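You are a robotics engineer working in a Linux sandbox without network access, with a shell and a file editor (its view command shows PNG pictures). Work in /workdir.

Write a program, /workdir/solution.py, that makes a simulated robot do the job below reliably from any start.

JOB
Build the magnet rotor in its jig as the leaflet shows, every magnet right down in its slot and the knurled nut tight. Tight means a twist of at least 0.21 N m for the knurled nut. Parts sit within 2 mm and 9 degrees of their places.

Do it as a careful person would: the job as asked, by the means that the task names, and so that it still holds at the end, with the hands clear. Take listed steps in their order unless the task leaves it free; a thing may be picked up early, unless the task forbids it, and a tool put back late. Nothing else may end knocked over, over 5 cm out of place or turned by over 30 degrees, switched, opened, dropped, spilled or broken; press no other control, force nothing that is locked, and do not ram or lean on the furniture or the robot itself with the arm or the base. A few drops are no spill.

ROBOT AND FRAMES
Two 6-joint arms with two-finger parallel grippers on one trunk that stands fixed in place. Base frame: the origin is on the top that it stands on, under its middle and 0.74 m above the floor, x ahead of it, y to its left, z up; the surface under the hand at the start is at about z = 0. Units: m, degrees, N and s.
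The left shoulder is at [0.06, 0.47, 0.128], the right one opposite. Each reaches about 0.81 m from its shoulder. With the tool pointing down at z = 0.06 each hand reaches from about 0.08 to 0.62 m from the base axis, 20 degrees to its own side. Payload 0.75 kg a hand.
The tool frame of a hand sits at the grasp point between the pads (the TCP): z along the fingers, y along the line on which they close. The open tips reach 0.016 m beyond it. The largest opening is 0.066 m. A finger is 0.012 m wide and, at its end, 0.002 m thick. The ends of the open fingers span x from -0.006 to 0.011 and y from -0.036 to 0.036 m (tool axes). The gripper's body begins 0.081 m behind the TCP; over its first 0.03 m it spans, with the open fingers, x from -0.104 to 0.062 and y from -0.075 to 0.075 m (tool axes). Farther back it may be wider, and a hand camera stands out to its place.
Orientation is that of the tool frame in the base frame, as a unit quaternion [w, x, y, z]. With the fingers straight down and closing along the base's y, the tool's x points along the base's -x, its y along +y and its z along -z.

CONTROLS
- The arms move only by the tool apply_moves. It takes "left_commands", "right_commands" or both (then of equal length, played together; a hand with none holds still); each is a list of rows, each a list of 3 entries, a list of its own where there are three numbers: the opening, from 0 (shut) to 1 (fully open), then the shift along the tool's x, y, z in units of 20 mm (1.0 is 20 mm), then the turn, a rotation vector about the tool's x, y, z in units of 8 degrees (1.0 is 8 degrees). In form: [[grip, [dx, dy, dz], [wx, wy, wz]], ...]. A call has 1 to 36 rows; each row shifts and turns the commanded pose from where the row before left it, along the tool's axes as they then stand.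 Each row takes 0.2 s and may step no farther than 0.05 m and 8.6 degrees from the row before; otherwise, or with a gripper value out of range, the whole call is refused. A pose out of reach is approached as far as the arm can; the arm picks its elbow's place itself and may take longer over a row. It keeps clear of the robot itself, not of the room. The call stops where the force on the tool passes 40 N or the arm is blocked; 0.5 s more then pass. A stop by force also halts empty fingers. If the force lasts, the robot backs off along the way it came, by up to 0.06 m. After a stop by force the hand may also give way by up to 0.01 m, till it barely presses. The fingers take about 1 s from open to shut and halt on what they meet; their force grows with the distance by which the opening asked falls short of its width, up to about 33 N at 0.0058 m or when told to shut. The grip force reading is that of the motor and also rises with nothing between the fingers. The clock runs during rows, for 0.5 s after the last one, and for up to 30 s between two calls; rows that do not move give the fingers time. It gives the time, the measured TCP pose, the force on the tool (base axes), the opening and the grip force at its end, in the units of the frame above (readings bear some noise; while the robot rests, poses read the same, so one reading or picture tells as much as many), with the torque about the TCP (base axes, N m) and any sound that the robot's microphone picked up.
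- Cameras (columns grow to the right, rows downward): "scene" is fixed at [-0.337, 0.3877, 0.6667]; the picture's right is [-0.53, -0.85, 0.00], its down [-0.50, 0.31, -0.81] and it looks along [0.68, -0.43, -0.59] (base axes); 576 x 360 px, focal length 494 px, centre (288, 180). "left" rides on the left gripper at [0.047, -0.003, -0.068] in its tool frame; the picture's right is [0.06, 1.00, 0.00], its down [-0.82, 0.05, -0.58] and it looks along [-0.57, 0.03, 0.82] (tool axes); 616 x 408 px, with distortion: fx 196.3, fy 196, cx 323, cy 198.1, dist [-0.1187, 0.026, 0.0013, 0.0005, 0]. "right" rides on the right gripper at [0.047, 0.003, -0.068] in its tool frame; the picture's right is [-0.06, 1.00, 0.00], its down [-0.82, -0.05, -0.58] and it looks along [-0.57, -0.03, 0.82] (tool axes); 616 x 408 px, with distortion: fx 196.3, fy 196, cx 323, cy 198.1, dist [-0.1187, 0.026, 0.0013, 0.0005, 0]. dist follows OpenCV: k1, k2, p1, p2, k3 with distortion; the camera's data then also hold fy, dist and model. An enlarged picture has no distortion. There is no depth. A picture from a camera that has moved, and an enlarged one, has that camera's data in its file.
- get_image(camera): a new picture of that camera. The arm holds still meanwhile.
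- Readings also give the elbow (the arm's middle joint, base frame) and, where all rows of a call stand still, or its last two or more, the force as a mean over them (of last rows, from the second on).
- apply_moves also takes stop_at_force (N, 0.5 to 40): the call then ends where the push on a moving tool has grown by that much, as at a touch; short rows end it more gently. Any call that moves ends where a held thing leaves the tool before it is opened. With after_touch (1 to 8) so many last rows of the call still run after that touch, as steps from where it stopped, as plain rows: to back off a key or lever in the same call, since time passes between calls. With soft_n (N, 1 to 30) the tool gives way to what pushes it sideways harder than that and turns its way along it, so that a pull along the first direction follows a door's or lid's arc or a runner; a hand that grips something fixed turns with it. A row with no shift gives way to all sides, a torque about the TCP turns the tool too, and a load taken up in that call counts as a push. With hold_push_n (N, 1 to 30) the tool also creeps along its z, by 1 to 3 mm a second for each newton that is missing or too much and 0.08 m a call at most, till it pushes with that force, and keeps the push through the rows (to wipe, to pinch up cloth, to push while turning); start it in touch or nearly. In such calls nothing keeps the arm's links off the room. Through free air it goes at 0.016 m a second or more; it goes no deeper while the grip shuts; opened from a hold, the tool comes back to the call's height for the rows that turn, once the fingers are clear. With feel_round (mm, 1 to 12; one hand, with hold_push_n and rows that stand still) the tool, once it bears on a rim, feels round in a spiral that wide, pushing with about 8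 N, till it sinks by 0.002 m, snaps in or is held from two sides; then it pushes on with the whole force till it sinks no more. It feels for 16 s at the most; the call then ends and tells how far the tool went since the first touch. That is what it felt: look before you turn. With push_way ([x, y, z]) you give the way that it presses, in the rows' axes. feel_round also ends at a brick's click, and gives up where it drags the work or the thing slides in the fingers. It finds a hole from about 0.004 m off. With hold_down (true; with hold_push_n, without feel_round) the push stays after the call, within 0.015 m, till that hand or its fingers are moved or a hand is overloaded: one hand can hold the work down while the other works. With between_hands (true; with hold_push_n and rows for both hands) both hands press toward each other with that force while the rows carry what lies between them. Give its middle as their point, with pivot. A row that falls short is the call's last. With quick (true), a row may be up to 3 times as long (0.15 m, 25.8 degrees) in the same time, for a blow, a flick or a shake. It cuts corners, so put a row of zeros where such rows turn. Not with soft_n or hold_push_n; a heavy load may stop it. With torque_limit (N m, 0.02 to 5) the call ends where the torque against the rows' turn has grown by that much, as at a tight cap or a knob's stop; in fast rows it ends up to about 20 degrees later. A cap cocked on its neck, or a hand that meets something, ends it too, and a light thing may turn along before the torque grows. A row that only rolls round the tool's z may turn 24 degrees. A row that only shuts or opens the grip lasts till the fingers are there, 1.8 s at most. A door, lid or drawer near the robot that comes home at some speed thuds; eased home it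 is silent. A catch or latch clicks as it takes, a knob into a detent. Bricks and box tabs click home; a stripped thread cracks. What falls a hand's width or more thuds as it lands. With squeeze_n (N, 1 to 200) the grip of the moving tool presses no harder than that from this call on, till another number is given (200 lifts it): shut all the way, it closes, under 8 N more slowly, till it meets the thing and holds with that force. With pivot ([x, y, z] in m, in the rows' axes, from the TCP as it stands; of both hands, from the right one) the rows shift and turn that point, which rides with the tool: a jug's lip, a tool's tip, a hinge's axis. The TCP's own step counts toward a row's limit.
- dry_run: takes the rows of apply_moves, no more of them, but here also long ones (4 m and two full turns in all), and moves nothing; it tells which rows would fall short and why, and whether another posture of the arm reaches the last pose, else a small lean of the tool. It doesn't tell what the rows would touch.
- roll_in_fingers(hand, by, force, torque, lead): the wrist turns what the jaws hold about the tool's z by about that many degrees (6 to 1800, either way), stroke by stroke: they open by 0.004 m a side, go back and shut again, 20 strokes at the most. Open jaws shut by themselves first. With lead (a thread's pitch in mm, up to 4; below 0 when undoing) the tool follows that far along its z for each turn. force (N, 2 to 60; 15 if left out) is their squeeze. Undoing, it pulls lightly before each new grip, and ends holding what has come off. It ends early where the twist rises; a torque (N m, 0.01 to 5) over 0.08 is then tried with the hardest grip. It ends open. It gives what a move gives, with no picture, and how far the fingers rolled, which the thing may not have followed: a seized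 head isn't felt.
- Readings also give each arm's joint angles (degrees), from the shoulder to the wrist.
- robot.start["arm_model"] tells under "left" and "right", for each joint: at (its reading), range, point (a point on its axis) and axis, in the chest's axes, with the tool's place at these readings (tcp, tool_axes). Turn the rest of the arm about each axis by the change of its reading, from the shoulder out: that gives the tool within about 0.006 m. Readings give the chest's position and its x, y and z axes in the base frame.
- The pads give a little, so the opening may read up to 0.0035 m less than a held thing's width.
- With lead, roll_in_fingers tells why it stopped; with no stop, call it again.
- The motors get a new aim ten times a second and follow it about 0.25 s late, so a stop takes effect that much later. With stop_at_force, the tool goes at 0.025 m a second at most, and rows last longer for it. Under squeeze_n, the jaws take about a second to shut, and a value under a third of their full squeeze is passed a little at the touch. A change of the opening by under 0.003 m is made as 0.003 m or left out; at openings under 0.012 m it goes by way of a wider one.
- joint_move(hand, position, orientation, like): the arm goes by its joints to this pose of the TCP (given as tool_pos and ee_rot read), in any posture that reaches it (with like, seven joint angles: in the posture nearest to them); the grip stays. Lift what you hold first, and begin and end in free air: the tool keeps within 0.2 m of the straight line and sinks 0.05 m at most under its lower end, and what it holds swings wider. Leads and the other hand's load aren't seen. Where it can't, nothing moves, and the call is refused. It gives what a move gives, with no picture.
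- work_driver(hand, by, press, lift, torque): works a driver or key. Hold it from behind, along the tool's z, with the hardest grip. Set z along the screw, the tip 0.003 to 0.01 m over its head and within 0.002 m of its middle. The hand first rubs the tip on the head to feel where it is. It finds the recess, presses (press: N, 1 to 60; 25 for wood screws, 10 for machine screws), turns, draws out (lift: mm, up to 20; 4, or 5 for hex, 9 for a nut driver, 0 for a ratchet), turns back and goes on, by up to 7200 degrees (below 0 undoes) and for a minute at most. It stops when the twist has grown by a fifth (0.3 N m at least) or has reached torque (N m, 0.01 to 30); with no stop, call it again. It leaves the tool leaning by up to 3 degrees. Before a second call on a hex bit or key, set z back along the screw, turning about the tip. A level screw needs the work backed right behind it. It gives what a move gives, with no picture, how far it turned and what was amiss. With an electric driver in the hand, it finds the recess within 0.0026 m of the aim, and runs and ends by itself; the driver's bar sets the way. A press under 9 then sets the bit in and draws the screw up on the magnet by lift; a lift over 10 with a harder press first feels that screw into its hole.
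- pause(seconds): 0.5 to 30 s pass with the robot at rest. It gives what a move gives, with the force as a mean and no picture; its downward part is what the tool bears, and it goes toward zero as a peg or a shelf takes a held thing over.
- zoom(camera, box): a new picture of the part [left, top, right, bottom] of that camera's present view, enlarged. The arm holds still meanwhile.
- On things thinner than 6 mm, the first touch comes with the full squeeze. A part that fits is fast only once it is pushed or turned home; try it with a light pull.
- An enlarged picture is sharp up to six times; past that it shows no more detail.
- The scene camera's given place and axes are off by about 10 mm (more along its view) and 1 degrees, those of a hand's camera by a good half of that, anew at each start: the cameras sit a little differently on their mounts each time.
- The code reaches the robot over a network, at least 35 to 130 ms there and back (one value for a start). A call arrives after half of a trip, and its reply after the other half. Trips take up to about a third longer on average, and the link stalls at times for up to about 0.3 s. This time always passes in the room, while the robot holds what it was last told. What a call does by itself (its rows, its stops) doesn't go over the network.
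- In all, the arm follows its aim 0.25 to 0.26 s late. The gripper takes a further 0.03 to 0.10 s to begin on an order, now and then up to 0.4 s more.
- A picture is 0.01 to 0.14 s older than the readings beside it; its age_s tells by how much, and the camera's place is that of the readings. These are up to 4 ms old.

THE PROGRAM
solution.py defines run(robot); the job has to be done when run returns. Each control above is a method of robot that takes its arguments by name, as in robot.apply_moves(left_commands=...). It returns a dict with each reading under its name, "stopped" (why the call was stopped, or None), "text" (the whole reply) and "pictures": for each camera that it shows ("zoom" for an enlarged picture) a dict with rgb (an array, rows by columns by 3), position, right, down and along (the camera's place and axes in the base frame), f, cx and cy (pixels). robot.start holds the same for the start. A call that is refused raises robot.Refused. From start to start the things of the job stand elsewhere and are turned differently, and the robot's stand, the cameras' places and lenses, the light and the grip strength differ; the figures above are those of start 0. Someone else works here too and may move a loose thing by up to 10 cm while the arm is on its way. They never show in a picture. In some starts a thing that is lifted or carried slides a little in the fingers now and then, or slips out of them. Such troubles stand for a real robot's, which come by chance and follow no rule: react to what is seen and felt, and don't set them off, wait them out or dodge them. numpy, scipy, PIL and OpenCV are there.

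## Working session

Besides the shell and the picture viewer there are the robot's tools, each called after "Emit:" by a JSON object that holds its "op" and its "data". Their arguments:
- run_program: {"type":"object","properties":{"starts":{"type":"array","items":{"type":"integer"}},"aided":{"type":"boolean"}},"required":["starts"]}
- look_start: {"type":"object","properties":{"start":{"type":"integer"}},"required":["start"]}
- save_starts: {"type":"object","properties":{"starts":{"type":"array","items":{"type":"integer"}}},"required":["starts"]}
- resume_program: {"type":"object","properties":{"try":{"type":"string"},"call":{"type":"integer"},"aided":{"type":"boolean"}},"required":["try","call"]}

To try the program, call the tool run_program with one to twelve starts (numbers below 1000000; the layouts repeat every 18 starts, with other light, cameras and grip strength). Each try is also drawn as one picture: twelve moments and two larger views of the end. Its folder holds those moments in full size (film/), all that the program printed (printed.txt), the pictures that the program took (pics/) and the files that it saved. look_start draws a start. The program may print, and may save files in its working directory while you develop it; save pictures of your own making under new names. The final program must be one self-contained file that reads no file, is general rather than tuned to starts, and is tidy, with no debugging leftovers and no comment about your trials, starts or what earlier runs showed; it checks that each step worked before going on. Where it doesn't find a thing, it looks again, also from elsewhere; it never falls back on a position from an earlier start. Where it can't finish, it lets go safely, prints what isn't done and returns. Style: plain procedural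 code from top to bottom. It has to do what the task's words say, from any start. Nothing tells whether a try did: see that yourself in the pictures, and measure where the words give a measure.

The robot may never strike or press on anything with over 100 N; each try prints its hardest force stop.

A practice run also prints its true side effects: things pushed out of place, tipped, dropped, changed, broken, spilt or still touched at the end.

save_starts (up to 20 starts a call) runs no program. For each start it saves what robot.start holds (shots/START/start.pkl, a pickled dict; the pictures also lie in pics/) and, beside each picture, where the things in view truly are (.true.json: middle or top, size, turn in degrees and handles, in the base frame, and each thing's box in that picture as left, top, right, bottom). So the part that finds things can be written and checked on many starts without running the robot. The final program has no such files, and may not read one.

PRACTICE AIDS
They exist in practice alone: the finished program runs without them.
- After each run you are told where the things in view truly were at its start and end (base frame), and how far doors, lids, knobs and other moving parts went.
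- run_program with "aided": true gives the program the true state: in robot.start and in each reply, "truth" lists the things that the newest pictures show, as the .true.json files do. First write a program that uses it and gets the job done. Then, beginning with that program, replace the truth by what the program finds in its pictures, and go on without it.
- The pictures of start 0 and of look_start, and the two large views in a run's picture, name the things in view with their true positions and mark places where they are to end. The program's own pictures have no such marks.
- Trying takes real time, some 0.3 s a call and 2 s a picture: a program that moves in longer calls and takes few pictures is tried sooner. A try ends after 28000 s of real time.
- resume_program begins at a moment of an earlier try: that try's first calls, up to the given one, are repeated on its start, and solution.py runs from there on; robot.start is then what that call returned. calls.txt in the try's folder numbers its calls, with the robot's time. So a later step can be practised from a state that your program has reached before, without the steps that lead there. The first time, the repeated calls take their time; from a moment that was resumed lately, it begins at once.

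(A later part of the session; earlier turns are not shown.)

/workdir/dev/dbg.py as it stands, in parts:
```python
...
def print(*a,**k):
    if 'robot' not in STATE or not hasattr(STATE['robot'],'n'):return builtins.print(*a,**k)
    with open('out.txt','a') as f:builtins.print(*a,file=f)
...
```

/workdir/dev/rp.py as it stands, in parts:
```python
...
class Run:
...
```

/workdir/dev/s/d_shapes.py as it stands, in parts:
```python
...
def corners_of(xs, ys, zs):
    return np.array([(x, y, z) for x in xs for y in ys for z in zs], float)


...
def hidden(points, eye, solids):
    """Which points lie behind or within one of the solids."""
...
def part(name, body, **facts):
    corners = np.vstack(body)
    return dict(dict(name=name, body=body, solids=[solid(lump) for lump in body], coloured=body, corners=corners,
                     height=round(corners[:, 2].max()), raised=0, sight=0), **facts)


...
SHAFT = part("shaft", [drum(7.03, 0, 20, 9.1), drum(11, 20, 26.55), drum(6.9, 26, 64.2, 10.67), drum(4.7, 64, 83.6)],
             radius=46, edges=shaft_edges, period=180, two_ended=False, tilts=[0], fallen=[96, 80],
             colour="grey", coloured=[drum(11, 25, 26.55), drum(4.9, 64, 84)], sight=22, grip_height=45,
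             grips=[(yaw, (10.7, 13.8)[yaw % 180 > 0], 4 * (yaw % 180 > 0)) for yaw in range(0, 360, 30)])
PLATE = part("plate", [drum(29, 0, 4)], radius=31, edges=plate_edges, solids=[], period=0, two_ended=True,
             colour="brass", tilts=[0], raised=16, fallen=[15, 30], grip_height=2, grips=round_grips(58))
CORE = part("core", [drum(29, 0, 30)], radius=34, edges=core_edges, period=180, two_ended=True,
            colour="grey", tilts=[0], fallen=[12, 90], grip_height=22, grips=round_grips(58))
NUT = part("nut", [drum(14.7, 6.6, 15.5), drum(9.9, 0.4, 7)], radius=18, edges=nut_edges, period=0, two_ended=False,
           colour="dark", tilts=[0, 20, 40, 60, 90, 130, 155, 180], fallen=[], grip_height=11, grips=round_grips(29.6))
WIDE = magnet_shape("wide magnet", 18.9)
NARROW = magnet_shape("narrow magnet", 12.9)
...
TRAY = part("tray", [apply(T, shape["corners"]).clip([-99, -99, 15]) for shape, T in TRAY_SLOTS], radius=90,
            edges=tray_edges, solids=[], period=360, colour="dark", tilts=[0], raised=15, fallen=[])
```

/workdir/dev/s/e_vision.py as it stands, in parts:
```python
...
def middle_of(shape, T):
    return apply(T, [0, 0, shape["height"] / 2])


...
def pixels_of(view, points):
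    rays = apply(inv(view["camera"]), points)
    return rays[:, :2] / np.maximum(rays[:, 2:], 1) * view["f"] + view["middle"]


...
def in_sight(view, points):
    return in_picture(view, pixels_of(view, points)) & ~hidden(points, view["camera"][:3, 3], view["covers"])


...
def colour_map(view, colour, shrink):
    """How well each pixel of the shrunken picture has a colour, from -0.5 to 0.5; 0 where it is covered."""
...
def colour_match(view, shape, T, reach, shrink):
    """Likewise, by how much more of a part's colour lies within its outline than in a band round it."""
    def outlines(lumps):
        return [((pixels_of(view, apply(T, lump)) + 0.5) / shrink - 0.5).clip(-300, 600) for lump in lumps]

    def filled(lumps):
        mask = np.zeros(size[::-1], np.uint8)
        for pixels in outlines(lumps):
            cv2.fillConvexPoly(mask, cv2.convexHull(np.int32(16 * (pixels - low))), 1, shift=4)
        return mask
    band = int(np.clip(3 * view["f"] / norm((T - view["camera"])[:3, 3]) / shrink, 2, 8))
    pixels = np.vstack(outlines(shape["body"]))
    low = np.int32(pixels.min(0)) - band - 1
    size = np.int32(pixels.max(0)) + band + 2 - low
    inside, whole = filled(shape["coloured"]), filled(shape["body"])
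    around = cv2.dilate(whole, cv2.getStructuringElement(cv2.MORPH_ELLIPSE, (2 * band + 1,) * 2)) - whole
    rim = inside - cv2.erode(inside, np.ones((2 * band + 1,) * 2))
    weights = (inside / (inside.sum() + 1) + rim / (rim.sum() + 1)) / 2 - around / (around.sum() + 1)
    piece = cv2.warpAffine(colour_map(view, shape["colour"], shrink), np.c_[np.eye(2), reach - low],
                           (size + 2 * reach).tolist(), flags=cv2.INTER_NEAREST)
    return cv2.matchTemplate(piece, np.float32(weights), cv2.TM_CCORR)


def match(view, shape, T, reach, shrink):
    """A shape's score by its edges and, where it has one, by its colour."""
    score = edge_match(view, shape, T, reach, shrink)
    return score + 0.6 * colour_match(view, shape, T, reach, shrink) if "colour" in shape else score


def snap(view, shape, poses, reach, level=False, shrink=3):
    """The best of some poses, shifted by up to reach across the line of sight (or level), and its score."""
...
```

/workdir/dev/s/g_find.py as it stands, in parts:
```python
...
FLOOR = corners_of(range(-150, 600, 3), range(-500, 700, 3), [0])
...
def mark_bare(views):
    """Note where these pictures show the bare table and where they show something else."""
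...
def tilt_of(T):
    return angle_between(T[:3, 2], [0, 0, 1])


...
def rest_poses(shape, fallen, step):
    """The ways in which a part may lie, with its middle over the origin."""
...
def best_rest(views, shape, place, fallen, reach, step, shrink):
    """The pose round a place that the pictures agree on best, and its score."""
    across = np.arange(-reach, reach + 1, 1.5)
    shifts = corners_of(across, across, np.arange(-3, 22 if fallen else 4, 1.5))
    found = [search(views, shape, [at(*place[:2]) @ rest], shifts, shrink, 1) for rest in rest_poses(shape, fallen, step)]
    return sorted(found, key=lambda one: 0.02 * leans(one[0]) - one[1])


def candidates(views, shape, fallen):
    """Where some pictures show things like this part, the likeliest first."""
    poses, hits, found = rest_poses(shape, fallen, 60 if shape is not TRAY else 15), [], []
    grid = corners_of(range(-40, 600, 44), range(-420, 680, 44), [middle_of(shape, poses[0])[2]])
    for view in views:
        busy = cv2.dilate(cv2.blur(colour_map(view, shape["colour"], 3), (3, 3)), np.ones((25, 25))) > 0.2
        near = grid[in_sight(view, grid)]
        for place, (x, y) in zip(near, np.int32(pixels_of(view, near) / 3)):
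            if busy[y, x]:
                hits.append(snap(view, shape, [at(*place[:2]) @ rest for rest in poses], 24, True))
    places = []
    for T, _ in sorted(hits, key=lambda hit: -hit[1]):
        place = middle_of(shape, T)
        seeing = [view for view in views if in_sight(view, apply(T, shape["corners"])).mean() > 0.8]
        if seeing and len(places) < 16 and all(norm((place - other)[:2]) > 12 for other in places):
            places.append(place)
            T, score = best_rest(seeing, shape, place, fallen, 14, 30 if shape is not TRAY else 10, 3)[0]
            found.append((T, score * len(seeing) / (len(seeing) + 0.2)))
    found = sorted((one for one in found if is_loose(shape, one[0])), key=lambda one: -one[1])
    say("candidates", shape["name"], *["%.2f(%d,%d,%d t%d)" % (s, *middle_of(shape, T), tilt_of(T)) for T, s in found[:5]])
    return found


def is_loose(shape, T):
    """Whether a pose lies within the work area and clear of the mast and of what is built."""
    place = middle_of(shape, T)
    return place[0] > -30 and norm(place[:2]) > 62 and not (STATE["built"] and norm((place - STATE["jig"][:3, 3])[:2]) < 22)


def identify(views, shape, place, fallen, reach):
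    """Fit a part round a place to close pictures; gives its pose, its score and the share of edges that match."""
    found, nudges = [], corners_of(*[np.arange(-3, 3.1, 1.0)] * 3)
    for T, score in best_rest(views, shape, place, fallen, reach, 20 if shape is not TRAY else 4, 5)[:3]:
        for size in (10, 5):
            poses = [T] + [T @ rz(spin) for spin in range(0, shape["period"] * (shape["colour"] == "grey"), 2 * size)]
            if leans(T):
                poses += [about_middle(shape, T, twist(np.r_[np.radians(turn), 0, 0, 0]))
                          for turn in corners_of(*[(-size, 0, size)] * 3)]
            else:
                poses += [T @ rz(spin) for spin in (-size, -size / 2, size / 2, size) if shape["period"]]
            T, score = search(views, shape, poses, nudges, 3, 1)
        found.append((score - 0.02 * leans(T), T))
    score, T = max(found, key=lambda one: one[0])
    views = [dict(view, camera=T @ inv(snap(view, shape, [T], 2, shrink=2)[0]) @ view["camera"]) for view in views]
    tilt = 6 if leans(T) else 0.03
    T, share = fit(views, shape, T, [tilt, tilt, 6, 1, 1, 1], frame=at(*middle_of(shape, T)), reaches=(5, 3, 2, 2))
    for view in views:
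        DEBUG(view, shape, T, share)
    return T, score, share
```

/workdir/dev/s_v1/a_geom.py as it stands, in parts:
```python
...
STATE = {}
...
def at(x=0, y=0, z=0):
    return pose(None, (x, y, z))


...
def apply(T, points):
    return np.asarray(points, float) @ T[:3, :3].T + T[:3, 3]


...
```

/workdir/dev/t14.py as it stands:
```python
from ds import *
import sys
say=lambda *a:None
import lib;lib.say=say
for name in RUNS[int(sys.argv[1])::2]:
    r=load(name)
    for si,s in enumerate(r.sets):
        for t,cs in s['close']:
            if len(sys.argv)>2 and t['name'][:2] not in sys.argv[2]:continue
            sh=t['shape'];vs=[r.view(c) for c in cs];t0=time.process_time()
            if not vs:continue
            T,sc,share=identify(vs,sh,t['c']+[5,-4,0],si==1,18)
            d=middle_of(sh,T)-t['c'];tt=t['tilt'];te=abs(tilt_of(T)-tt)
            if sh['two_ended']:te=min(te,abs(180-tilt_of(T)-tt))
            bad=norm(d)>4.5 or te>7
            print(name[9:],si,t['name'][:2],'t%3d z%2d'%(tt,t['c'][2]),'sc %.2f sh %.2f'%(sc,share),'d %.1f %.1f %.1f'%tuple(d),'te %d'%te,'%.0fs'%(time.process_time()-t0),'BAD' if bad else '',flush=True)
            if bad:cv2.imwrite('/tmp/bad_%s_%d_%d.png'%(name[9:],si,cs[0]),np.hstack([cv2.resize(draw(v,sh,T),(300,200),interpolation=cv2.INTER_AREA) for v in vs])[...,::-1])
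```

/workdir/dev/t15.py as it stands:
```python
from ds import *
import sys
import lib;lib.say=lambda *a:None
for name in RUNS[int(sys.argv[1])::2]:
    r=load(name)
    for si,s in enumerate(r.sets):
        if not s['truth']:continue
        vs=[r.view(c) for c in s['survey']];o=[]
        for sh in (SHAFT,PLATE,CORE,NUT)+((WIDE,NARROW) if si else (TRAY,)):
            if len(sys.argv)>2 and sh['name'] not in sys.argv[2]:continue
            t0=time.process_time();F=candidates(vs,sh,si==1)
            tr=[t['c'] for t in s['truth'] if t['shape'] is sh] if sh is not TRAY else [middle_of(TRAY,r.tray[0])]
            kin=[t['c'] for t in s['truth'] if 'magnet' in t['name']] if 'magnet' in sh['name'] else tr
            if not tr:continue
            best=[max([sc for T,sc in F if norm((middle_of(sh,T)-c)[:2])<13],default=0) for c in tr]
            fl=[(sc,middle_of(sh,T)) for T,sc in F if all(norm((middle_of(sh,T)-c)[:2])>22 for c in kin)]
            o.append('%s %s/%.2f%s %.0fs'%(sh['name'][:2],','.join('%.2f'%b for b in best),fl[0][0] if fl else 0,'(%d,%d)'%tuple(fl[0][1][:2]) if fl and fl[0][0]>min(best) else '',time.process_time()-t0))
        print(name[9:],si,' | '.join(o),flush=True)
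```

```bash
cd /workdir/dev; python - <<'E'
f='s/e_vision.py';s=open(f).read()
s=s.replace('''    inside, whole = filled(shape["coloured"]), filled(shape["body"])
''','''    whole = filled(shape["body"])
    inside = filled(shape["coloured"]) if "coloured" in shape and T[2, 2] > 0.7 else whole
''')
open(f,'w').write(s)
f='s/d_shapes.py';s=open(f).read()
s=s.replace("coloured=body, corners=corners,","corners=corners,")
s=s.replace("raised=0, sight=0)","raised=0, sight=0, step=30, reach=15)")
s=s.replace("tilts=[0], fallen=[96, 80],","tilts=[0], fallen=[96, 80], step=15,")
s=s.replace("tilts=[0], raised=15, fallen=[])","tilts=[0], raised=15, fallen=[], step=6, reach=48)")
open(f,'w').write(s)
f='s/g_find.py';s=open(f).read()
a=s.index('def candidates(');b=s.index('    found = sorted((one for one in found if is_loose')
s=s[:a]+'''def candidates(views, shape, fallen):
    """Where some pictures show things like this part, the likeliest first."""
    poses, spacing, hits = rest_poses(shape, fallen, 2 * shape["step"]), 3 * shape["reach"], []
    grid = corners_of(range(-40, 600, spacing), range(-420, 680, spacing), [middle_of(shape, poses[0])[2]])
    for view in views:
        busy = cv2.dilate(cv2.blur(colour_map(view, shape["colour"], 3), (3, 3)), np.ones((spacing // 2,) * 2)) > 0.2
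        near = grid[in_sight(view, grid)]
        for place, (x, y) in zip(near, np.int32(pixels_of(view, near) / 3)):
            if busy[y, x]:
                hits.append(snap(view, shape, [at(*place[:2]) @ rest for rest in poses], 0.55 * spacing, True))
    places, found = [], []
    for T, _ in sorted(hits, key=lambda hit: -hit[1]):
        place = middle_of(shape, T)
        seeing = [view for view in views if in_sight(view, apply(T, shape["corners"])).mean() > 0.7]
        if seeing and is_loose(shape, T) and len(places) < 20 and all(norm((place - p)[:2]) > 12 for p in places):
            places.append(place)
            T, score = best_rest(seeing, shape, place, fallen, shape["reach"], shape["step"], 3)[0]
            found.append((T, score * len(seeing) / (len(seeing) + 0.2)))
'''+s[b:]
s=s.replace('''    return place[0] > -30 and norm(place[:2]) > 62 and not (STATE["built"] and norm((place - STATE["jig"][:3, 3])[:2]) < 22)''',
'''    floor = STATE["bare"][norm((FLOOR - place)[:, :2], axis=1) < 75]
    return (place[0] > -30 and norm(place[:2]) > 62 and floor.sum() > 100
            and not hidden(place[None], place + [0, 0, 0.1], STATE["built"])[0])''')
s=s.replace("reach, 20 if shape is not TRAY else 4, 5)[:3]","reach, 2 * shape[\"step\"] // 3, 5)[:3]")
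open(f,'w').write(s)
s=open('t15.py').read()
s=s.replace("vs=[r.view(c) for c in s['survey']];o=[]","vs=[r.view(c) for c in s['survey']];o=[];mark_bare(vs)")
open('t15.py','w').write(s)
E
cat > t16.py <<'E'
from rp import *
import re,lib;lib.say=lambda *a:None
for name,ck in (('037_start2','s0'),('037_start6','s0'),('037_start1','s0'),('038_start2','s1')):
    r=Run(name,ck)
    for l in open(r.d+'out.txt'):
        m=re.match(r'\[(\d+) \d+s\] confirm (.*) \[(.*)\] tilt',l)
        if not m:continue
        c=int(m[1]);sh={s['name']:s for s in(SHAFT,PLATE,CORE,NUT,WIDE,NARROW,TRAY)}[m[2]];p=np.array(re.findall(r'-?[\d.]+',m[3]),float)
        cs=[k for k in sorted(r.pic) if k<=c][-2:];vs=[r.view(k) for k in cs]
        T,sc,share=identify(vs,sh,p,sh is not TRAY,sh['reach']+3)
        print('%s(%d,%d,%d t%d) %.2f %.2f'%(sh['name'][:2],*middle_of(sh,T),tilt_of(T),sc,share),end='; ',flush=True)
    print()
E
export OMP_NUM_THREADS=1; timeout 570 python t15.py 0 shaft,tray > o1.txt 2>&1 & timeout 570 python t15.py 1 shaft,tray > o2.txt 2>&1; wait; cat o1.txt o2.txt | sort -k2,2; python t16.py; python t14.py 0 ro | grep " 1 ro";python t14.py 1 ro | grep " 1 ro"
```

```text
108 0 sh 0.86/0.41 7s | tr 0.90/0.60 29s
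111 0 sh 0.82/0.49 6s | tr 1.02/0.52 28s
112 0 sh 0.82/0.48 7s | tr 0.70/0.72(213,-131) 29s
114 0 sh 0.75/0.57 7s | tr 0.81/0.55 33s
115 0 sh 0.90/0.43 8s | tr 0.00/0.67(259,-130) 28s
117 0 sh 0.71/0.40 8s | tr 0.00/0.73(305,-132) 28s
120 0 sh 0.73/0.37 7s | tr 0.00/0.42(203,-135) 30s
124 0 sh 0.84/0.39 7s | tr 0.47/0.74(314,-130) 31s
125 0 sh 0.60/0.49 7s | tr 0.68/0.75(307,-131) 27s
108 1 sh 0.54/0.49 35s
111 1 sh 0.47/0.46 31s
112 1 sh 0.00/0.48(153,36) 35s
114 1 sh 0.46/0.54(259,43) 32s
115 1 sh 0.57/0.52 37s
117 1 sh 0.56/0.46 36s
124 1 sh 0.87/0.48 32s
125 1 sh 0.53/0.45 33s
sh(226,439,41 t0) 0.76 0.73; pl(301,269,15 t0) 1.30 0.87; co(406,367,11 t0) 0.97 0.96; co(411,406,30 t90) 0.42 0.30; co(175,-94,46 t102) 0.31 0.36; co(275,312,30 t103) 0.66 0.33; co(455,227,43 t85) 0.47 0.46; co(459,228,41 t94) 0.45 0.48; co(251,-94,36 t86) 0.39 0.18; co(226,271,44 t105) 0.40 0.45; co(210,213,23 t92) 0.36 0.39; co(248,-113,54 t85) 0.25 0.08; co(208,-93,48 t95) 0.42 0.30; co(208,-126,54 t98) 0.38 0.51; co(278,279,22 t80) 0.66 0.43; co(278,280,24 t83) 0.56 0.51; co(216,305,18 t98) 0.60 0.52; co(294,363,11 t0) 0.19 0.14; co(349,338,29 t93) 0.31 0.43; co(279,-120,25 t84) 0.48 0.14; co(299,356,4 t0) 0.31 0.27; co(276,283,20 t77) 0.51 0.30; co(277,281,24 t100) 0.67 0.32; co(277,280,21 t99) 0.65 0.57; co(267,300,40 t82) 0.54 0.25; co(454,227,44 t94) 0.47 0.48; co(453,226,52 t85) 0.36 0.45; 
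sh(363,21,39 t0) 0.89 0.72; sh(326,-9,14 t97) 0.62 0.57; sh(258,64,3 t85) 0.52 0.44; sh(256,63,5 t78) 0.54 0.45; sh(347,-105,34 t0) 0.32 0.21; sh(501,-226,43 t0) 0.30 0.20; sh(223,177,30 t64) 0.36 0.33; sh(263,455,42 t0) 0.26 0.17; sh(345,-205,29 t89) 0.31 0.30; sh(241,157,8 t92) 0.34 0.36; sh(240,434,12 t89) 0.27 0.19; sh(258,40,5 t86) 0.46 0.33; sh(259,41,6 t84) 0.48 0.32; sh(243,455,27 t73) 0.28 0.24; sh(252,430,45 t0) 0.27 0.18; sh(325,235,0 t91) 0.27 0.35; sh(250,473,33 t0) 0.30 0.27; sh(218,155,33 t0) 0.34 0.24; sh(257,41,4 t85) 0.48 0.33; sh(260,294,6 t74) 0.24 0.23; sh(258,39,5 t85) 0.47 0.32; sh(244,156,8 t79) 0.29 0.35; sh(346,-207,28 t89) 0.30 0.28; sh(282,-147,35 t0) 0.31 0.19; sh(257,63,4 t86) 0.50 0.38; 
sh(299,41,41 t0) 0.95 0.83; pl(294,224,14 t1) 1.29 0.73; co(281,425,14 t0) 1.04 0.93; tr(262,-215,16 t0) 0.78 0.78; wi(298,-256,28 t28) 0.52 0.59; wi(183,159,8 t93) 0.58 0.61; wi(203,106,14 t22) 0.66 0.45; wi(199,92,1 t75) 0.60 0.32; 
tr(263,-126,15 t0) 1.07 0.92; sh(297,232,39 t0) 0.33 0.28; sh(233,146,6 t86) 0.39 0.31; sh(280,395,0 t89) 0.24 0.35; sh(280,230,2 t86) 0.29 0.31; sh(240,-185,43 t0) 0.21 0.12; sh(310,396,2 t89) 0.20 0.33; sh(293,-146,33 t0) 0.30 0.16; sh(226,438,40 t0) 0.76 0.82; pl(300,269,17 t3) 1.27 0.53; co(405,367,13 t0) 0.99 0.63; nu(244,184,8 t1) 0.98 0.76; nu(210,-126,22 t69) 0.29 0.21; nu(192,-132,16 t69) 0.33 0.18; nu(191,-109,15 t74) 0.31 0.24; nu(208,-86,14 t71) 0.35 0.22; nu(370,390,37 t96) 0.20 0.18; nu(194,-78,35 t103) 0.46 0.24; nu(265,319,9 t81) 0.42 0.43; nu(245,184,6 t1) 0.99 0.80; 
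108 1 ro t 96 z 9 sc 0.69 sh 0.52 d -0.9 1.1 -1.9 te 0 3s 
112 1 ro t 96 z 9 sc 0.65 sh 0.57 d -1.5 0.9 1.0 te 3 2s 
115 1 ro t 90 z10 sc 0.69 sh 0.69 d -0.5 1.4 -0.1 te 0 2s 
125 1 ro t 96 z 8 sc 0.63 sh 0.66 d 1.3 -0.3 -1.2 te 2 2s 
111 1 ro t 96 z 8 sc 0.71 sh 0.62 d 1.5 0.5 -2.3 te 0 2s 
114 1 ro t 96 z 8 sc 0.67 sh 0.64 d 0.6 -0.9 -0.2 te 0 2s 
117 1 ro t 96 z 9 sc 0.68 sh 0.47 d -1.6 2.5 -0.7 te 5 3s 
124 1 ro t  0 z42 sc 0.85 sh 0.64 d -0.8 -0.4 0.6 te 0 2s 
```

```bash
cd /workdir/dev; grep -B3 "BLOCKED" ../runs/037_start0/out.txt | grep -v "^--\|BLOCKED" | cut -c1-210; grep -B4 -A3 "MISHAP" ../runs/037_start0/out.txt | cut -c1-170; sed -n 4,9p ../runs/039_start123/out.txt | cut -c1-150
```

```text
[205 378s] shut [ -0.49   0.04   0.22] w 57.4
[209 385s] in hand core 0.99 [  0.04   0.03   0.01   0.13   0.01  -0.33]
     aim -0.6,-0.1 aim 1.8,1.2 aim -1.0,0.1 50:0.8,1.0,-0.2 45:-0.3,0.7,0.8 40:-0.3,0.8,0.2 34:-0.7,0.8,0.5 28:-0.4,0.4,4.9
[225 406s] in hand core 1.00 [ -0.05  -0.07  -0.01  -0.00   0.01  -0.00]
     aim -0.4,0.3 aim -0.0,0.1 50:-0.1,1.2,-2.0 45:-0.5,1.3,1.0 40:-0.4,1.3,-0.9 34:1.0,0.7,3.4 28:1.2,0.5,8.8
     core 0.95 1.7,0.6,-0.0,-0.1 core 0.92 1.7,-1.6,0.7,-0.3
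[356 614s] in hand wide magnet 0.99 [  0.69   0.02  -0.84  -0.62  -0.15   0.61]
     aim -1.1,-0.2 aim -0.5,0.2 aim 0.7,1.7 28:0.7,1.6,1.1 22:1.0,3.5,6.1
     core 0.98 1.3,0.6,-0.1,-0.1 core 0.94 1.3,-1.3,0.9,-0.4
[442 723s] in hand narrow magnet 0.91 [  0.34   6.58  -0.55  -1.03   0.40   0.42]
     aim -0.3,-0.9 aim 1.1,1.4 aim 0.7,-0.8 28:-0.5,-0.0,1.2 22:0.1,-0.4,1.2 17:0.2,0.6,5.6
     core 0.97 0.9,0.6,0.2,-0.0 core 0.96 1.0,-1.3,1.1,-0.4
[459 744s] in hand narrow magnet 0.99 [ -0.84  -4.92   0.60   0.78  -0.37  -1.59]
     aim 0.9,0.5 aim 0.9,0.1 aim 0.2,0.5 28:1.4,0.4,1.4 22:1.8,2.5,7.1
     core 0.97 0.6,0.5,-0.3,0.3 core 0.95 0.9,-1.4,1.1,-0.3
[574 892s] in hand narrow magnet 0.77 [  0.09  -3.88   0.36   1.30  -0.04   2.94]
     aim -1.2,1.0 aim -0.8,-0.4 aim -0.8,1.5 28:-0.8,-1.1,0.4 22:-0.3,-0.4,5.4
     core 0.92 0.6,0.1,-0.2,0.3 core 0.94 0.7,-1.5,1.1,-0.2
[590 911s] in hand narrow magnet 0.84 [  0.90   1.35   0.32   0.03  -0.14  -0.26]
     aim -0.9,-0.7 aim 0.9,2.3 aim -0.0,-1.8 28:-0.0,1.6,0.4 22:-0.3,2.2,5.4
     core 0.93 0.6,0.3,-0.3,0.2 core 0.94 0.7,-1.6,1.1,-0.2
[606 930s] in hand narrow magnet 0.85 [ -0.14   0.48   0.46  -0.13   0.18   0.09]
     aim -0.3,0.1 28:-0.3,-0.1,0.0 22:-0.1,0.6,2.8 17:0.3,0.6,5.8
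     core 0.97 2.3,-0.2,-0.4,0.2 core 0.95 2.5,-1.7,0.7,-0.2
[617 943s] in hand narrow magnet 0.90 [  0.37   4.11   0.21  -0.17  -0.02   0.34]
     aim 0.1,0.7 aim -0.4,-0.9 aim -0.8,2.6 28:-0.9,-0.8,0.0 22:-0.4,-0.0,5.3
     core 0.98 2.0,-0.0,-0.7,0.2 core 0.95 2.2,-1.7,0.9,-0.2
[633 962s] in hand narrow magnet 0.98 [ -0.29   1.08  -0.08  -0.83  -0.03  -1.33]
     aim -0.5,-2.0 aim -0.7,-0.9 aim -2.7,-1.6 28:0.6,0.6,2.4 22:0.1,1.1,7.5
     2:0.5,0.1,-0.3 -2:0.1,-0.4,2.6 -4:0.2,-0.4,4.8
[741 1149s] confirm nut [122.14 278.48  15.18] tilt 89 shares 0.55 0.50
[741 1149s] turning place 7.089966037337612 [ -0.00  -0.00 -150.00 120.00 280.00   0.00]
[741 1149s] plan nut left False cost 6.6 w 29.6 [-68.56 -18.28 -136.00 122.65 278.77  13.48] [ 45.39  12.16 -143.94 121.49 280.86   8.54]
MISHAP the nut isn't where it was
[754 1176s] on jig nut score 0.09 share 0.11 colour 0.08 [ -0.04   1.42   0.00  -1.08   1.36  -2.77]
[758 1184s] confirm nut [122.17 281.69  15.16] tilt 90 shares 0.75 0.66
[758 1184s] turning place 7.089966037337612 [ -0.00  -0.00 -150.00 120.00 280.00   0.00]
CHECKPOINT s0 call 97 t 170.1
[97 170s] ===== drops cpu 17
[98 170s] rotor shaft [ 55.00  71.88  42.00] -52.0 0
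[102 183s] brass end plate [251.24 359.40  18.00] -90.0 0
[106 195s] brass end plate [251.47 271.40  18.00] -90.0 0
[110 206s] slotted rotor core [205.91 483.28  15.00] 97.0 0
```

```bash
cd /workdir/dev; ls; wc -l s/*.py; cat s/a_geom.py s/b_arm.py s/c_move.py
```

```text
an2.py
an6.py
an6b.py
an7.py
an8.py
base0.py
dbg.py
ds.py
e.py
exp1.py
exp10.py
exp11.py
exp12.py
exp13.py
exp14.py
exp15.py
exp16.py
exp17.py
exp18.py
exp2.py
exp3.py
exp4.py
exp5.py
exp6.py
exp7.py
exp8.py
exp9.py
expb.py
expc.py
kin0.py
lib.py
main.py
md.py
meas1.py
meas2.py
meas3.py
meas4.py
meas5.py
mk.sh
ml.py
o1.txt
o2.txt
od.py
pl.py
rep.py
rp.py
rs.sh
s
s_v1
t1.py
t10.py
t11.py
t12.py
t13.py
t14.py
t15.py
t16.py
t2.py
t3.py
t4.py
t5.py
t6.py
t7.py
t8.py
t9.py
vis0.py
x.py
   98 s/a_geom.py
  134 s/b_arm.py
   91 s/c_move.py
  160 s/d_shapes.py
  234 s/e_vision.py
  132 s/f_calib.py
  196 s/g_find.py
  189 s/h_handle.py
  271 s/i_steps.py
 1505 total
"""Build the magnet rotor in its jig.

Lengths are in mm and angles in degrees, except for joint angles (radians).
Poses are 4 x 4 matrices. The hand cameras measure every part by fitting its
edges; the arms' readings are corrected by a calibration made on the jig.
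"""
import cv2
import numpy as np
from numpy.linalg import inv, norm
from scipy.optimize import least_squares
from scipy.spatial import ConvexHull
from scipy.spatial.transform import Rotation

STATE = {}
ARMS = {}


class Mishap(Exception):
    """Something went amiss that a new attempt may mend."""


class Unfinished(Exception):
    """The job can't go on."""


# ---------------------------------------------------------------- geometry

def pose(turn=None, place=(0, 0, 0)):
    T = np.eye(4)
    if turn is not None:
        T[:3, :3] = turn
    T[:3, 3] = place
    return T


def rot(vector):
    return cv2.Rodrigues(np.array(vector, float))[0]


def rotvec(R):
    return Rotation.from_matrix(R[:3, :3]).as_rotvec()


def rx(angle):
    return pose(rot([np.radians(angle), 0, 0]))


def ry(angle):
    return pose(rot([0, np.radians(angle), 0]))


def rz(angle):
    return pose(rot([0, 0, np.radians(angle)]))


def at(x=0, y=0, z=0):
    return pose(None, (x, y, z))


def twist(x):
    return pose(rot(x[:3]), x[3:6])


def apply(T, points):
    return np.asarray(points, float) @ T[:3, :3].T + T[:3, 3]


def unit(v):
    return np.asarray(v, float) / (norm(v) + 1e-12)


def angle_between(a, b):
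    return float(np.degrees(np.arccos(np.clip(unit(a) @ unit(b), -1, 1))))


def turn_size(A, B):
    return np.degrees(norm(rotvec(inv(A) @ B)))


def nearest_turn(R):
    u, _, v = np.linalg.svd(np.array(R, float))
    return u @ v


def turn_onto(a, b):
    """The smallest turn that takes direction a to direction b."""
    return pose(rot(unit(np.cross(a, b)) * np.radians(angle_between(a, b))))


def between(A, B, share):
    R = A[:3, :3] @ rot(rotvec(inv(A) @ B) * share)
    return pose(R, A[:3, 3] + share * (B[:3, 3] - A[:3, 3]))


def heading(T):
    return np.degrees(np.arctan2(T[1, 0], T[0, 0]))


# ---------------------------------------------------------------- the arms

JOINTS = [0, 1, 3, 4, 5, 6]
DOWN = ry(180)
TIP = np.array([3.5, 0, 15.5])
FRICTION = np.radians([0.1, 1.0, 0.3, 0.04, 0.15, 0.24])


def quaternion_pose(place, quaternion):
    w, x, y, z = quaternion
    return pose(Rotation.from_quat([x, y, z, w]).as_matrix(), 1000 * np.array(place))


def picture_pose(picture):
    axes = np.array([picture["right"], picture["down"], picture["along"]]).T
    return pose(nearest_turn(axes), 1000 * np.array(picture["position"]))


def forward(arm, q):
    """The tool pose that the motors read at joint angles q, and its Jacobian."""
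    T, axes, points = arm["chest"], [], []
    for point, axis, change in zip(arm["points"], arm["axes"], q - arm["zero"]):
        axes.append(T[:3, :3] @ axis)
        points.append(apply(T, point))
        R = rot(axis * change)
        T = T @ pose(R, point - R @ point)
    T = T @ arm["tool"]
    return T, np.vstack([np.transpose(axes), np.cross(axes, T[:3, 3] - np.array(points)).T])


def pose_error(goal, T):
    return np.r_[rotvec(goal[:3, :3] @ T[:3, :3].T), goal[:3, 3] - T[:3, 3]]


def inverse(arm, goal, q):
    """Joint angles near q for a read pose, or None where it is out of reach."""
    weight = np.array([200, 200, 200, 1, 1, 1.0])
    for _ in range(25):
        T, J = forward(arm, q)
        error, J = pose_error(goal, T) * weight, J * weight[:, None]
        if norm(error) < 0.005:
            return q
        step = np.linalg.solve(J.T @ J + np.eye(6), J.T @ error)
        q = q + step / max(1, abs(step).max() / 0.5)
    return None


def note(reply):
    """Take over the readings of a reply."""
    STATE["reply"] = reply
    for hand, arm in ARMS.items():
        arm["read"] = quaternion_pose(reply[hand + "_tool_pos"], reply[hand + "_ee_rot"])
        q = np.radians(reply[hand + "_joint angles"])[JOINTS]
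        T, J = forward(arm, q)
        weight = np.array([1000, 1000, 1000, 20, 20, 20.0])
        J = J * weight[:, None]
        error = pose_error(arm["read"], T) * weight
        arm["q"] = q + np.linalg.solve(J.T @ J + 1000 ** 2 * np.eye(6), J.T @ error)
        arm["width"] = 1000 * reply[hand + "_gripper_width"]
    return reply


def set_up(robot):
    start = robot.start
    STATE.update({"robot": robot, "built": [], "surveys": 0, "failed grips": [],
                  "bare": np.zeros(len(FLOOR), bool)})
    for hand in ("left", "right"):
        model, picture = start["arm_model"][hand], start["pictures"][hand]
        read = quaternion_pose(start[hand + "_tool_pos"], start[hand + "_ee_rot"])
        ARMS[hand] = dict(
            hand=hand,
            chest=pose(nearest_turn(np.transpose(start["chest axes"])),
                       1000 * np.array(start["chest position"])),
            points=1000 * np.array(model["point"])[JOINTS],
            axes=[unit(model["axis"][j]) for j in JOINTS],
            zero=np.radians(model["at"])[JOINTS],
            limits=np.radians(model["range"])[JOINTS],
            tool=pose(nearest_turn(np.transpose(model["tool_axes"])), 1000 * np.array(model["tcp"])),
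            lens={key: picture[key] for key in ("f", "fy", "cx", "cy", "dist")},
            size=picture["rgb"].shape[1::-1],
            base=np.eye(4), offsets=np.zeros(6), lead=np.array([FRICTION, -FRICTION]),
            command=read, grip=1.0, load=0.0, halted=False, held=0)
    note(start)
    for hand, arm in ARMS.items():
        arm["read_mount"] = inv(forward(arm, arm["q"])[0]) @ picture_pose(start["pictures"][hand])
        arm["mount"] = at(*-TIP) @ arm["read_mount"]


def rows_through(arm, commands):
    """Rows that lead through read poses, rounded as the robot rounds them."""
    rows, T = [], arm["command"]
    for goal in commands:
        first, step = T, inv(T) @ goal
        count = int(max(1, np.ceil(norm(step[:3, 3]) / 40), np.ceil(turn_size(T, goal) / 8.2)))
        for i in range(count):
            step = inv(T) @ between(first, goal, (i + 1) / count)
            shift = np.round(step[:3, 3], 1)
            turn = np.round(np.degrees(rotvec(step)) / 0.04) * 0.04
            T = T @ pose(rot(np.radians(turn)), shift)
            rows.append(([float(arm["grip"]), (shift / 20).tolist(), (turn / 8).tolist()], T))
    return rows


def halt(arm):
    """After a stop the robot's own aim is where the arm stands."""
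    arm["command"], arm["halted"] = forward(arm, arm["q"] + sag(arm, arm["q"]))[0], True
    return False


def send(arm, commands, **options):
    """Play read poses; False if the robot stopped on the way."""
    rows = rows_through(arm, commands)
    for i in range(0, len(rows), 36):
        part = rows[i:i + 36]
        reply = note(STATE["robot"].apply_moves(
            **{arm["hand"] + "_commands": [row for row, _ in part]}, **options))
        arm["command"] = part[-1][1]
        if reply["stopped"]:
            halt(arm)
        if arm["width"] < arm["held"] - 3.8:
            arm["held"] = arm["load"] = 0
            raise Mishap("the part left the fingers")
        if reply["stopped"]:
            return False
    return True


def joint_move(arm, T):
    x, y, z, w = Rotation.from_matrix(T[:3, :3]).as_quat()
    note(STATE["robot"].joint_move(hand=arm["hand"], position=(T[:3, 3] / 1000).tolist(),
                                   orientation=[w, x, y, z]))
    arm["command"], arm["halted"] = T, False




def tip_pose(arm, q=None):
    """Where the fingertips truly are, by the calibration; z runs along the fingers."""
    return arm["base"] @ forward(arm, (arm["q"] if q is None else q) + arm["offsets"])[0] @ at(*TIP)


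def joints_for(arm, T, near=None):
    """Joint readings that put the fingertips at the true pose T, or None."""
    goal = inv(arm["base"]) @ T @ at(*-TIP)
    shoulder, wrist = apply(arm["chest"], arm["points"][1]), apply(goal, [0, 0, -200])
    if norm(wrist - shoulder) > 604:
        return None
    if near is None:
        q = np.radians([0, 10, 80, 0, 85, 0])
        q[0] = arm["axes"][0][2] * np.arctan2(*(wrist - shoulder)[1::-1])
        rolled = [q + [0, 0, 0, 0, 0, roll] for roll in np.arange(-3, 3.1, 1.0)]
        q = inverse(arm, goal, min(rolled, key=lambda q: turn_size(forward(arm, q)[0], goal)))
    else:
        q = inverse(arm, goal, near + arm["offsets"])
    if q is None:
        return None
    q = q - arm["offsets"]
    if near is None:
        q[5] = (q[5] + np.pi) % (2 * np.pi) - np.pi
    low = np.maximum(arm["limits"][:, 0] + 0.06, np.radians([-170, -70, 26, -100, 12, -180]))
    high = np.minimum(arm["limits"][:, 1] - 0.06, np.radians([170, 90, 155, 100, 130, 180]))
    return q if (low < q).all() and (q < high).all() else None


def sag(arm, q):
    """By how much the joints' aims must lead to bear the arm's weight."""
    lever = forward(arm, q)[1][5]
    return np.radians([0, 0.0026, 0.001, 0, 0, 0]) * lever * (1 + 0.9 * arm["load"])


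def play(arm, path, still=1, learn=0.0, **options):
    """Follow joint readings, leading each joint against its weight and friction."""
    start, (up, down), commands = arm["q"], arm["lead"], []
    for q in path:
        way = np.clip((q - start) / 0.002, -1, 1)
        commands.append(forward(arm, q + sag(arm, q) + (up + down) / 2 + way * (up - down) / 2)[0])
    done = send(arm, commands + commands[-1:] * still, **options)
    if done and (norm(tip_pose(arm, q)[:3, 3] - tip_pose(arm)[:3, 3]) > 25 or abs(q - arm["q"]).max() > 0.15):
        return halt(arm)
    for joint in np.flatnonzero(done & (abs(q - start) > 0.004)):
        arm["lead"][int(way[joint] < 0), joint] += learn * np.clip(q[joint] - arm["q"][joint], -0.008, 0.008)
    return done


def straight_path(arm, T, step):
    first, q, path = tip_pose(arm), arm["q"], []
    count = int(max(norm(T[:3, 3] - first[:3, 3]) / step, turn_size(first, T) / 7)) + 1
    for i in range(count):
        q = joints_for(arm, between(first, T, (i + 1) / count), q)
        if q is None:
            return None
        path.append(q)
    return path


def move(arm, T, step=20, still=1, **options):
    """Go straight to the true pose T; False if that is out of reach or blocked."""
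    path = straight_path(arm, T, step)
    return path is not None and play(arm, path, still, **options)


def swing(arm, T, still=1):
    """Take the fingertips straight to T through free air, turning the hand as the joints allow."""
    last, first, here = joints_for(arm, T), arm["q"], tip_pose(arm)
    if last is None:
        return False
    count, path = int(max(norm(T[:3, 3] - here[:3, 3]) / 25, abs(last - first).max() / 0.11)) + 2, []
    for share in np.arange(1, count + 1) / count:
        share = (share + (1 - np.cos(np.pi * share)) / 2) / 2
        q = first + (last - first) * share
        on_line = joints_for(arm, pose(tip_pose(arm, q)[:3, :3], between(here, T, share)[:3, 3]), q)
        path.append(q if on_line is None else on_line)
    return play(arm, path, still)


def approach(arm, T, distances, way=(0, 0, 1)):
    """Come up to T in stages through free air, learning at each by how much the joints fall short."""
    return all(move(arm, at(*np.multiply(way, distance)) @ T, step=4 + distance / 3, still=2, learn=0.5)
               for distance in distances)


def set_grip(arm, width, **options):
    arm["grip"] = float(np.clip(width / 66, 0, 1))
    return send(arm, [arm["command"]], **options)
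```

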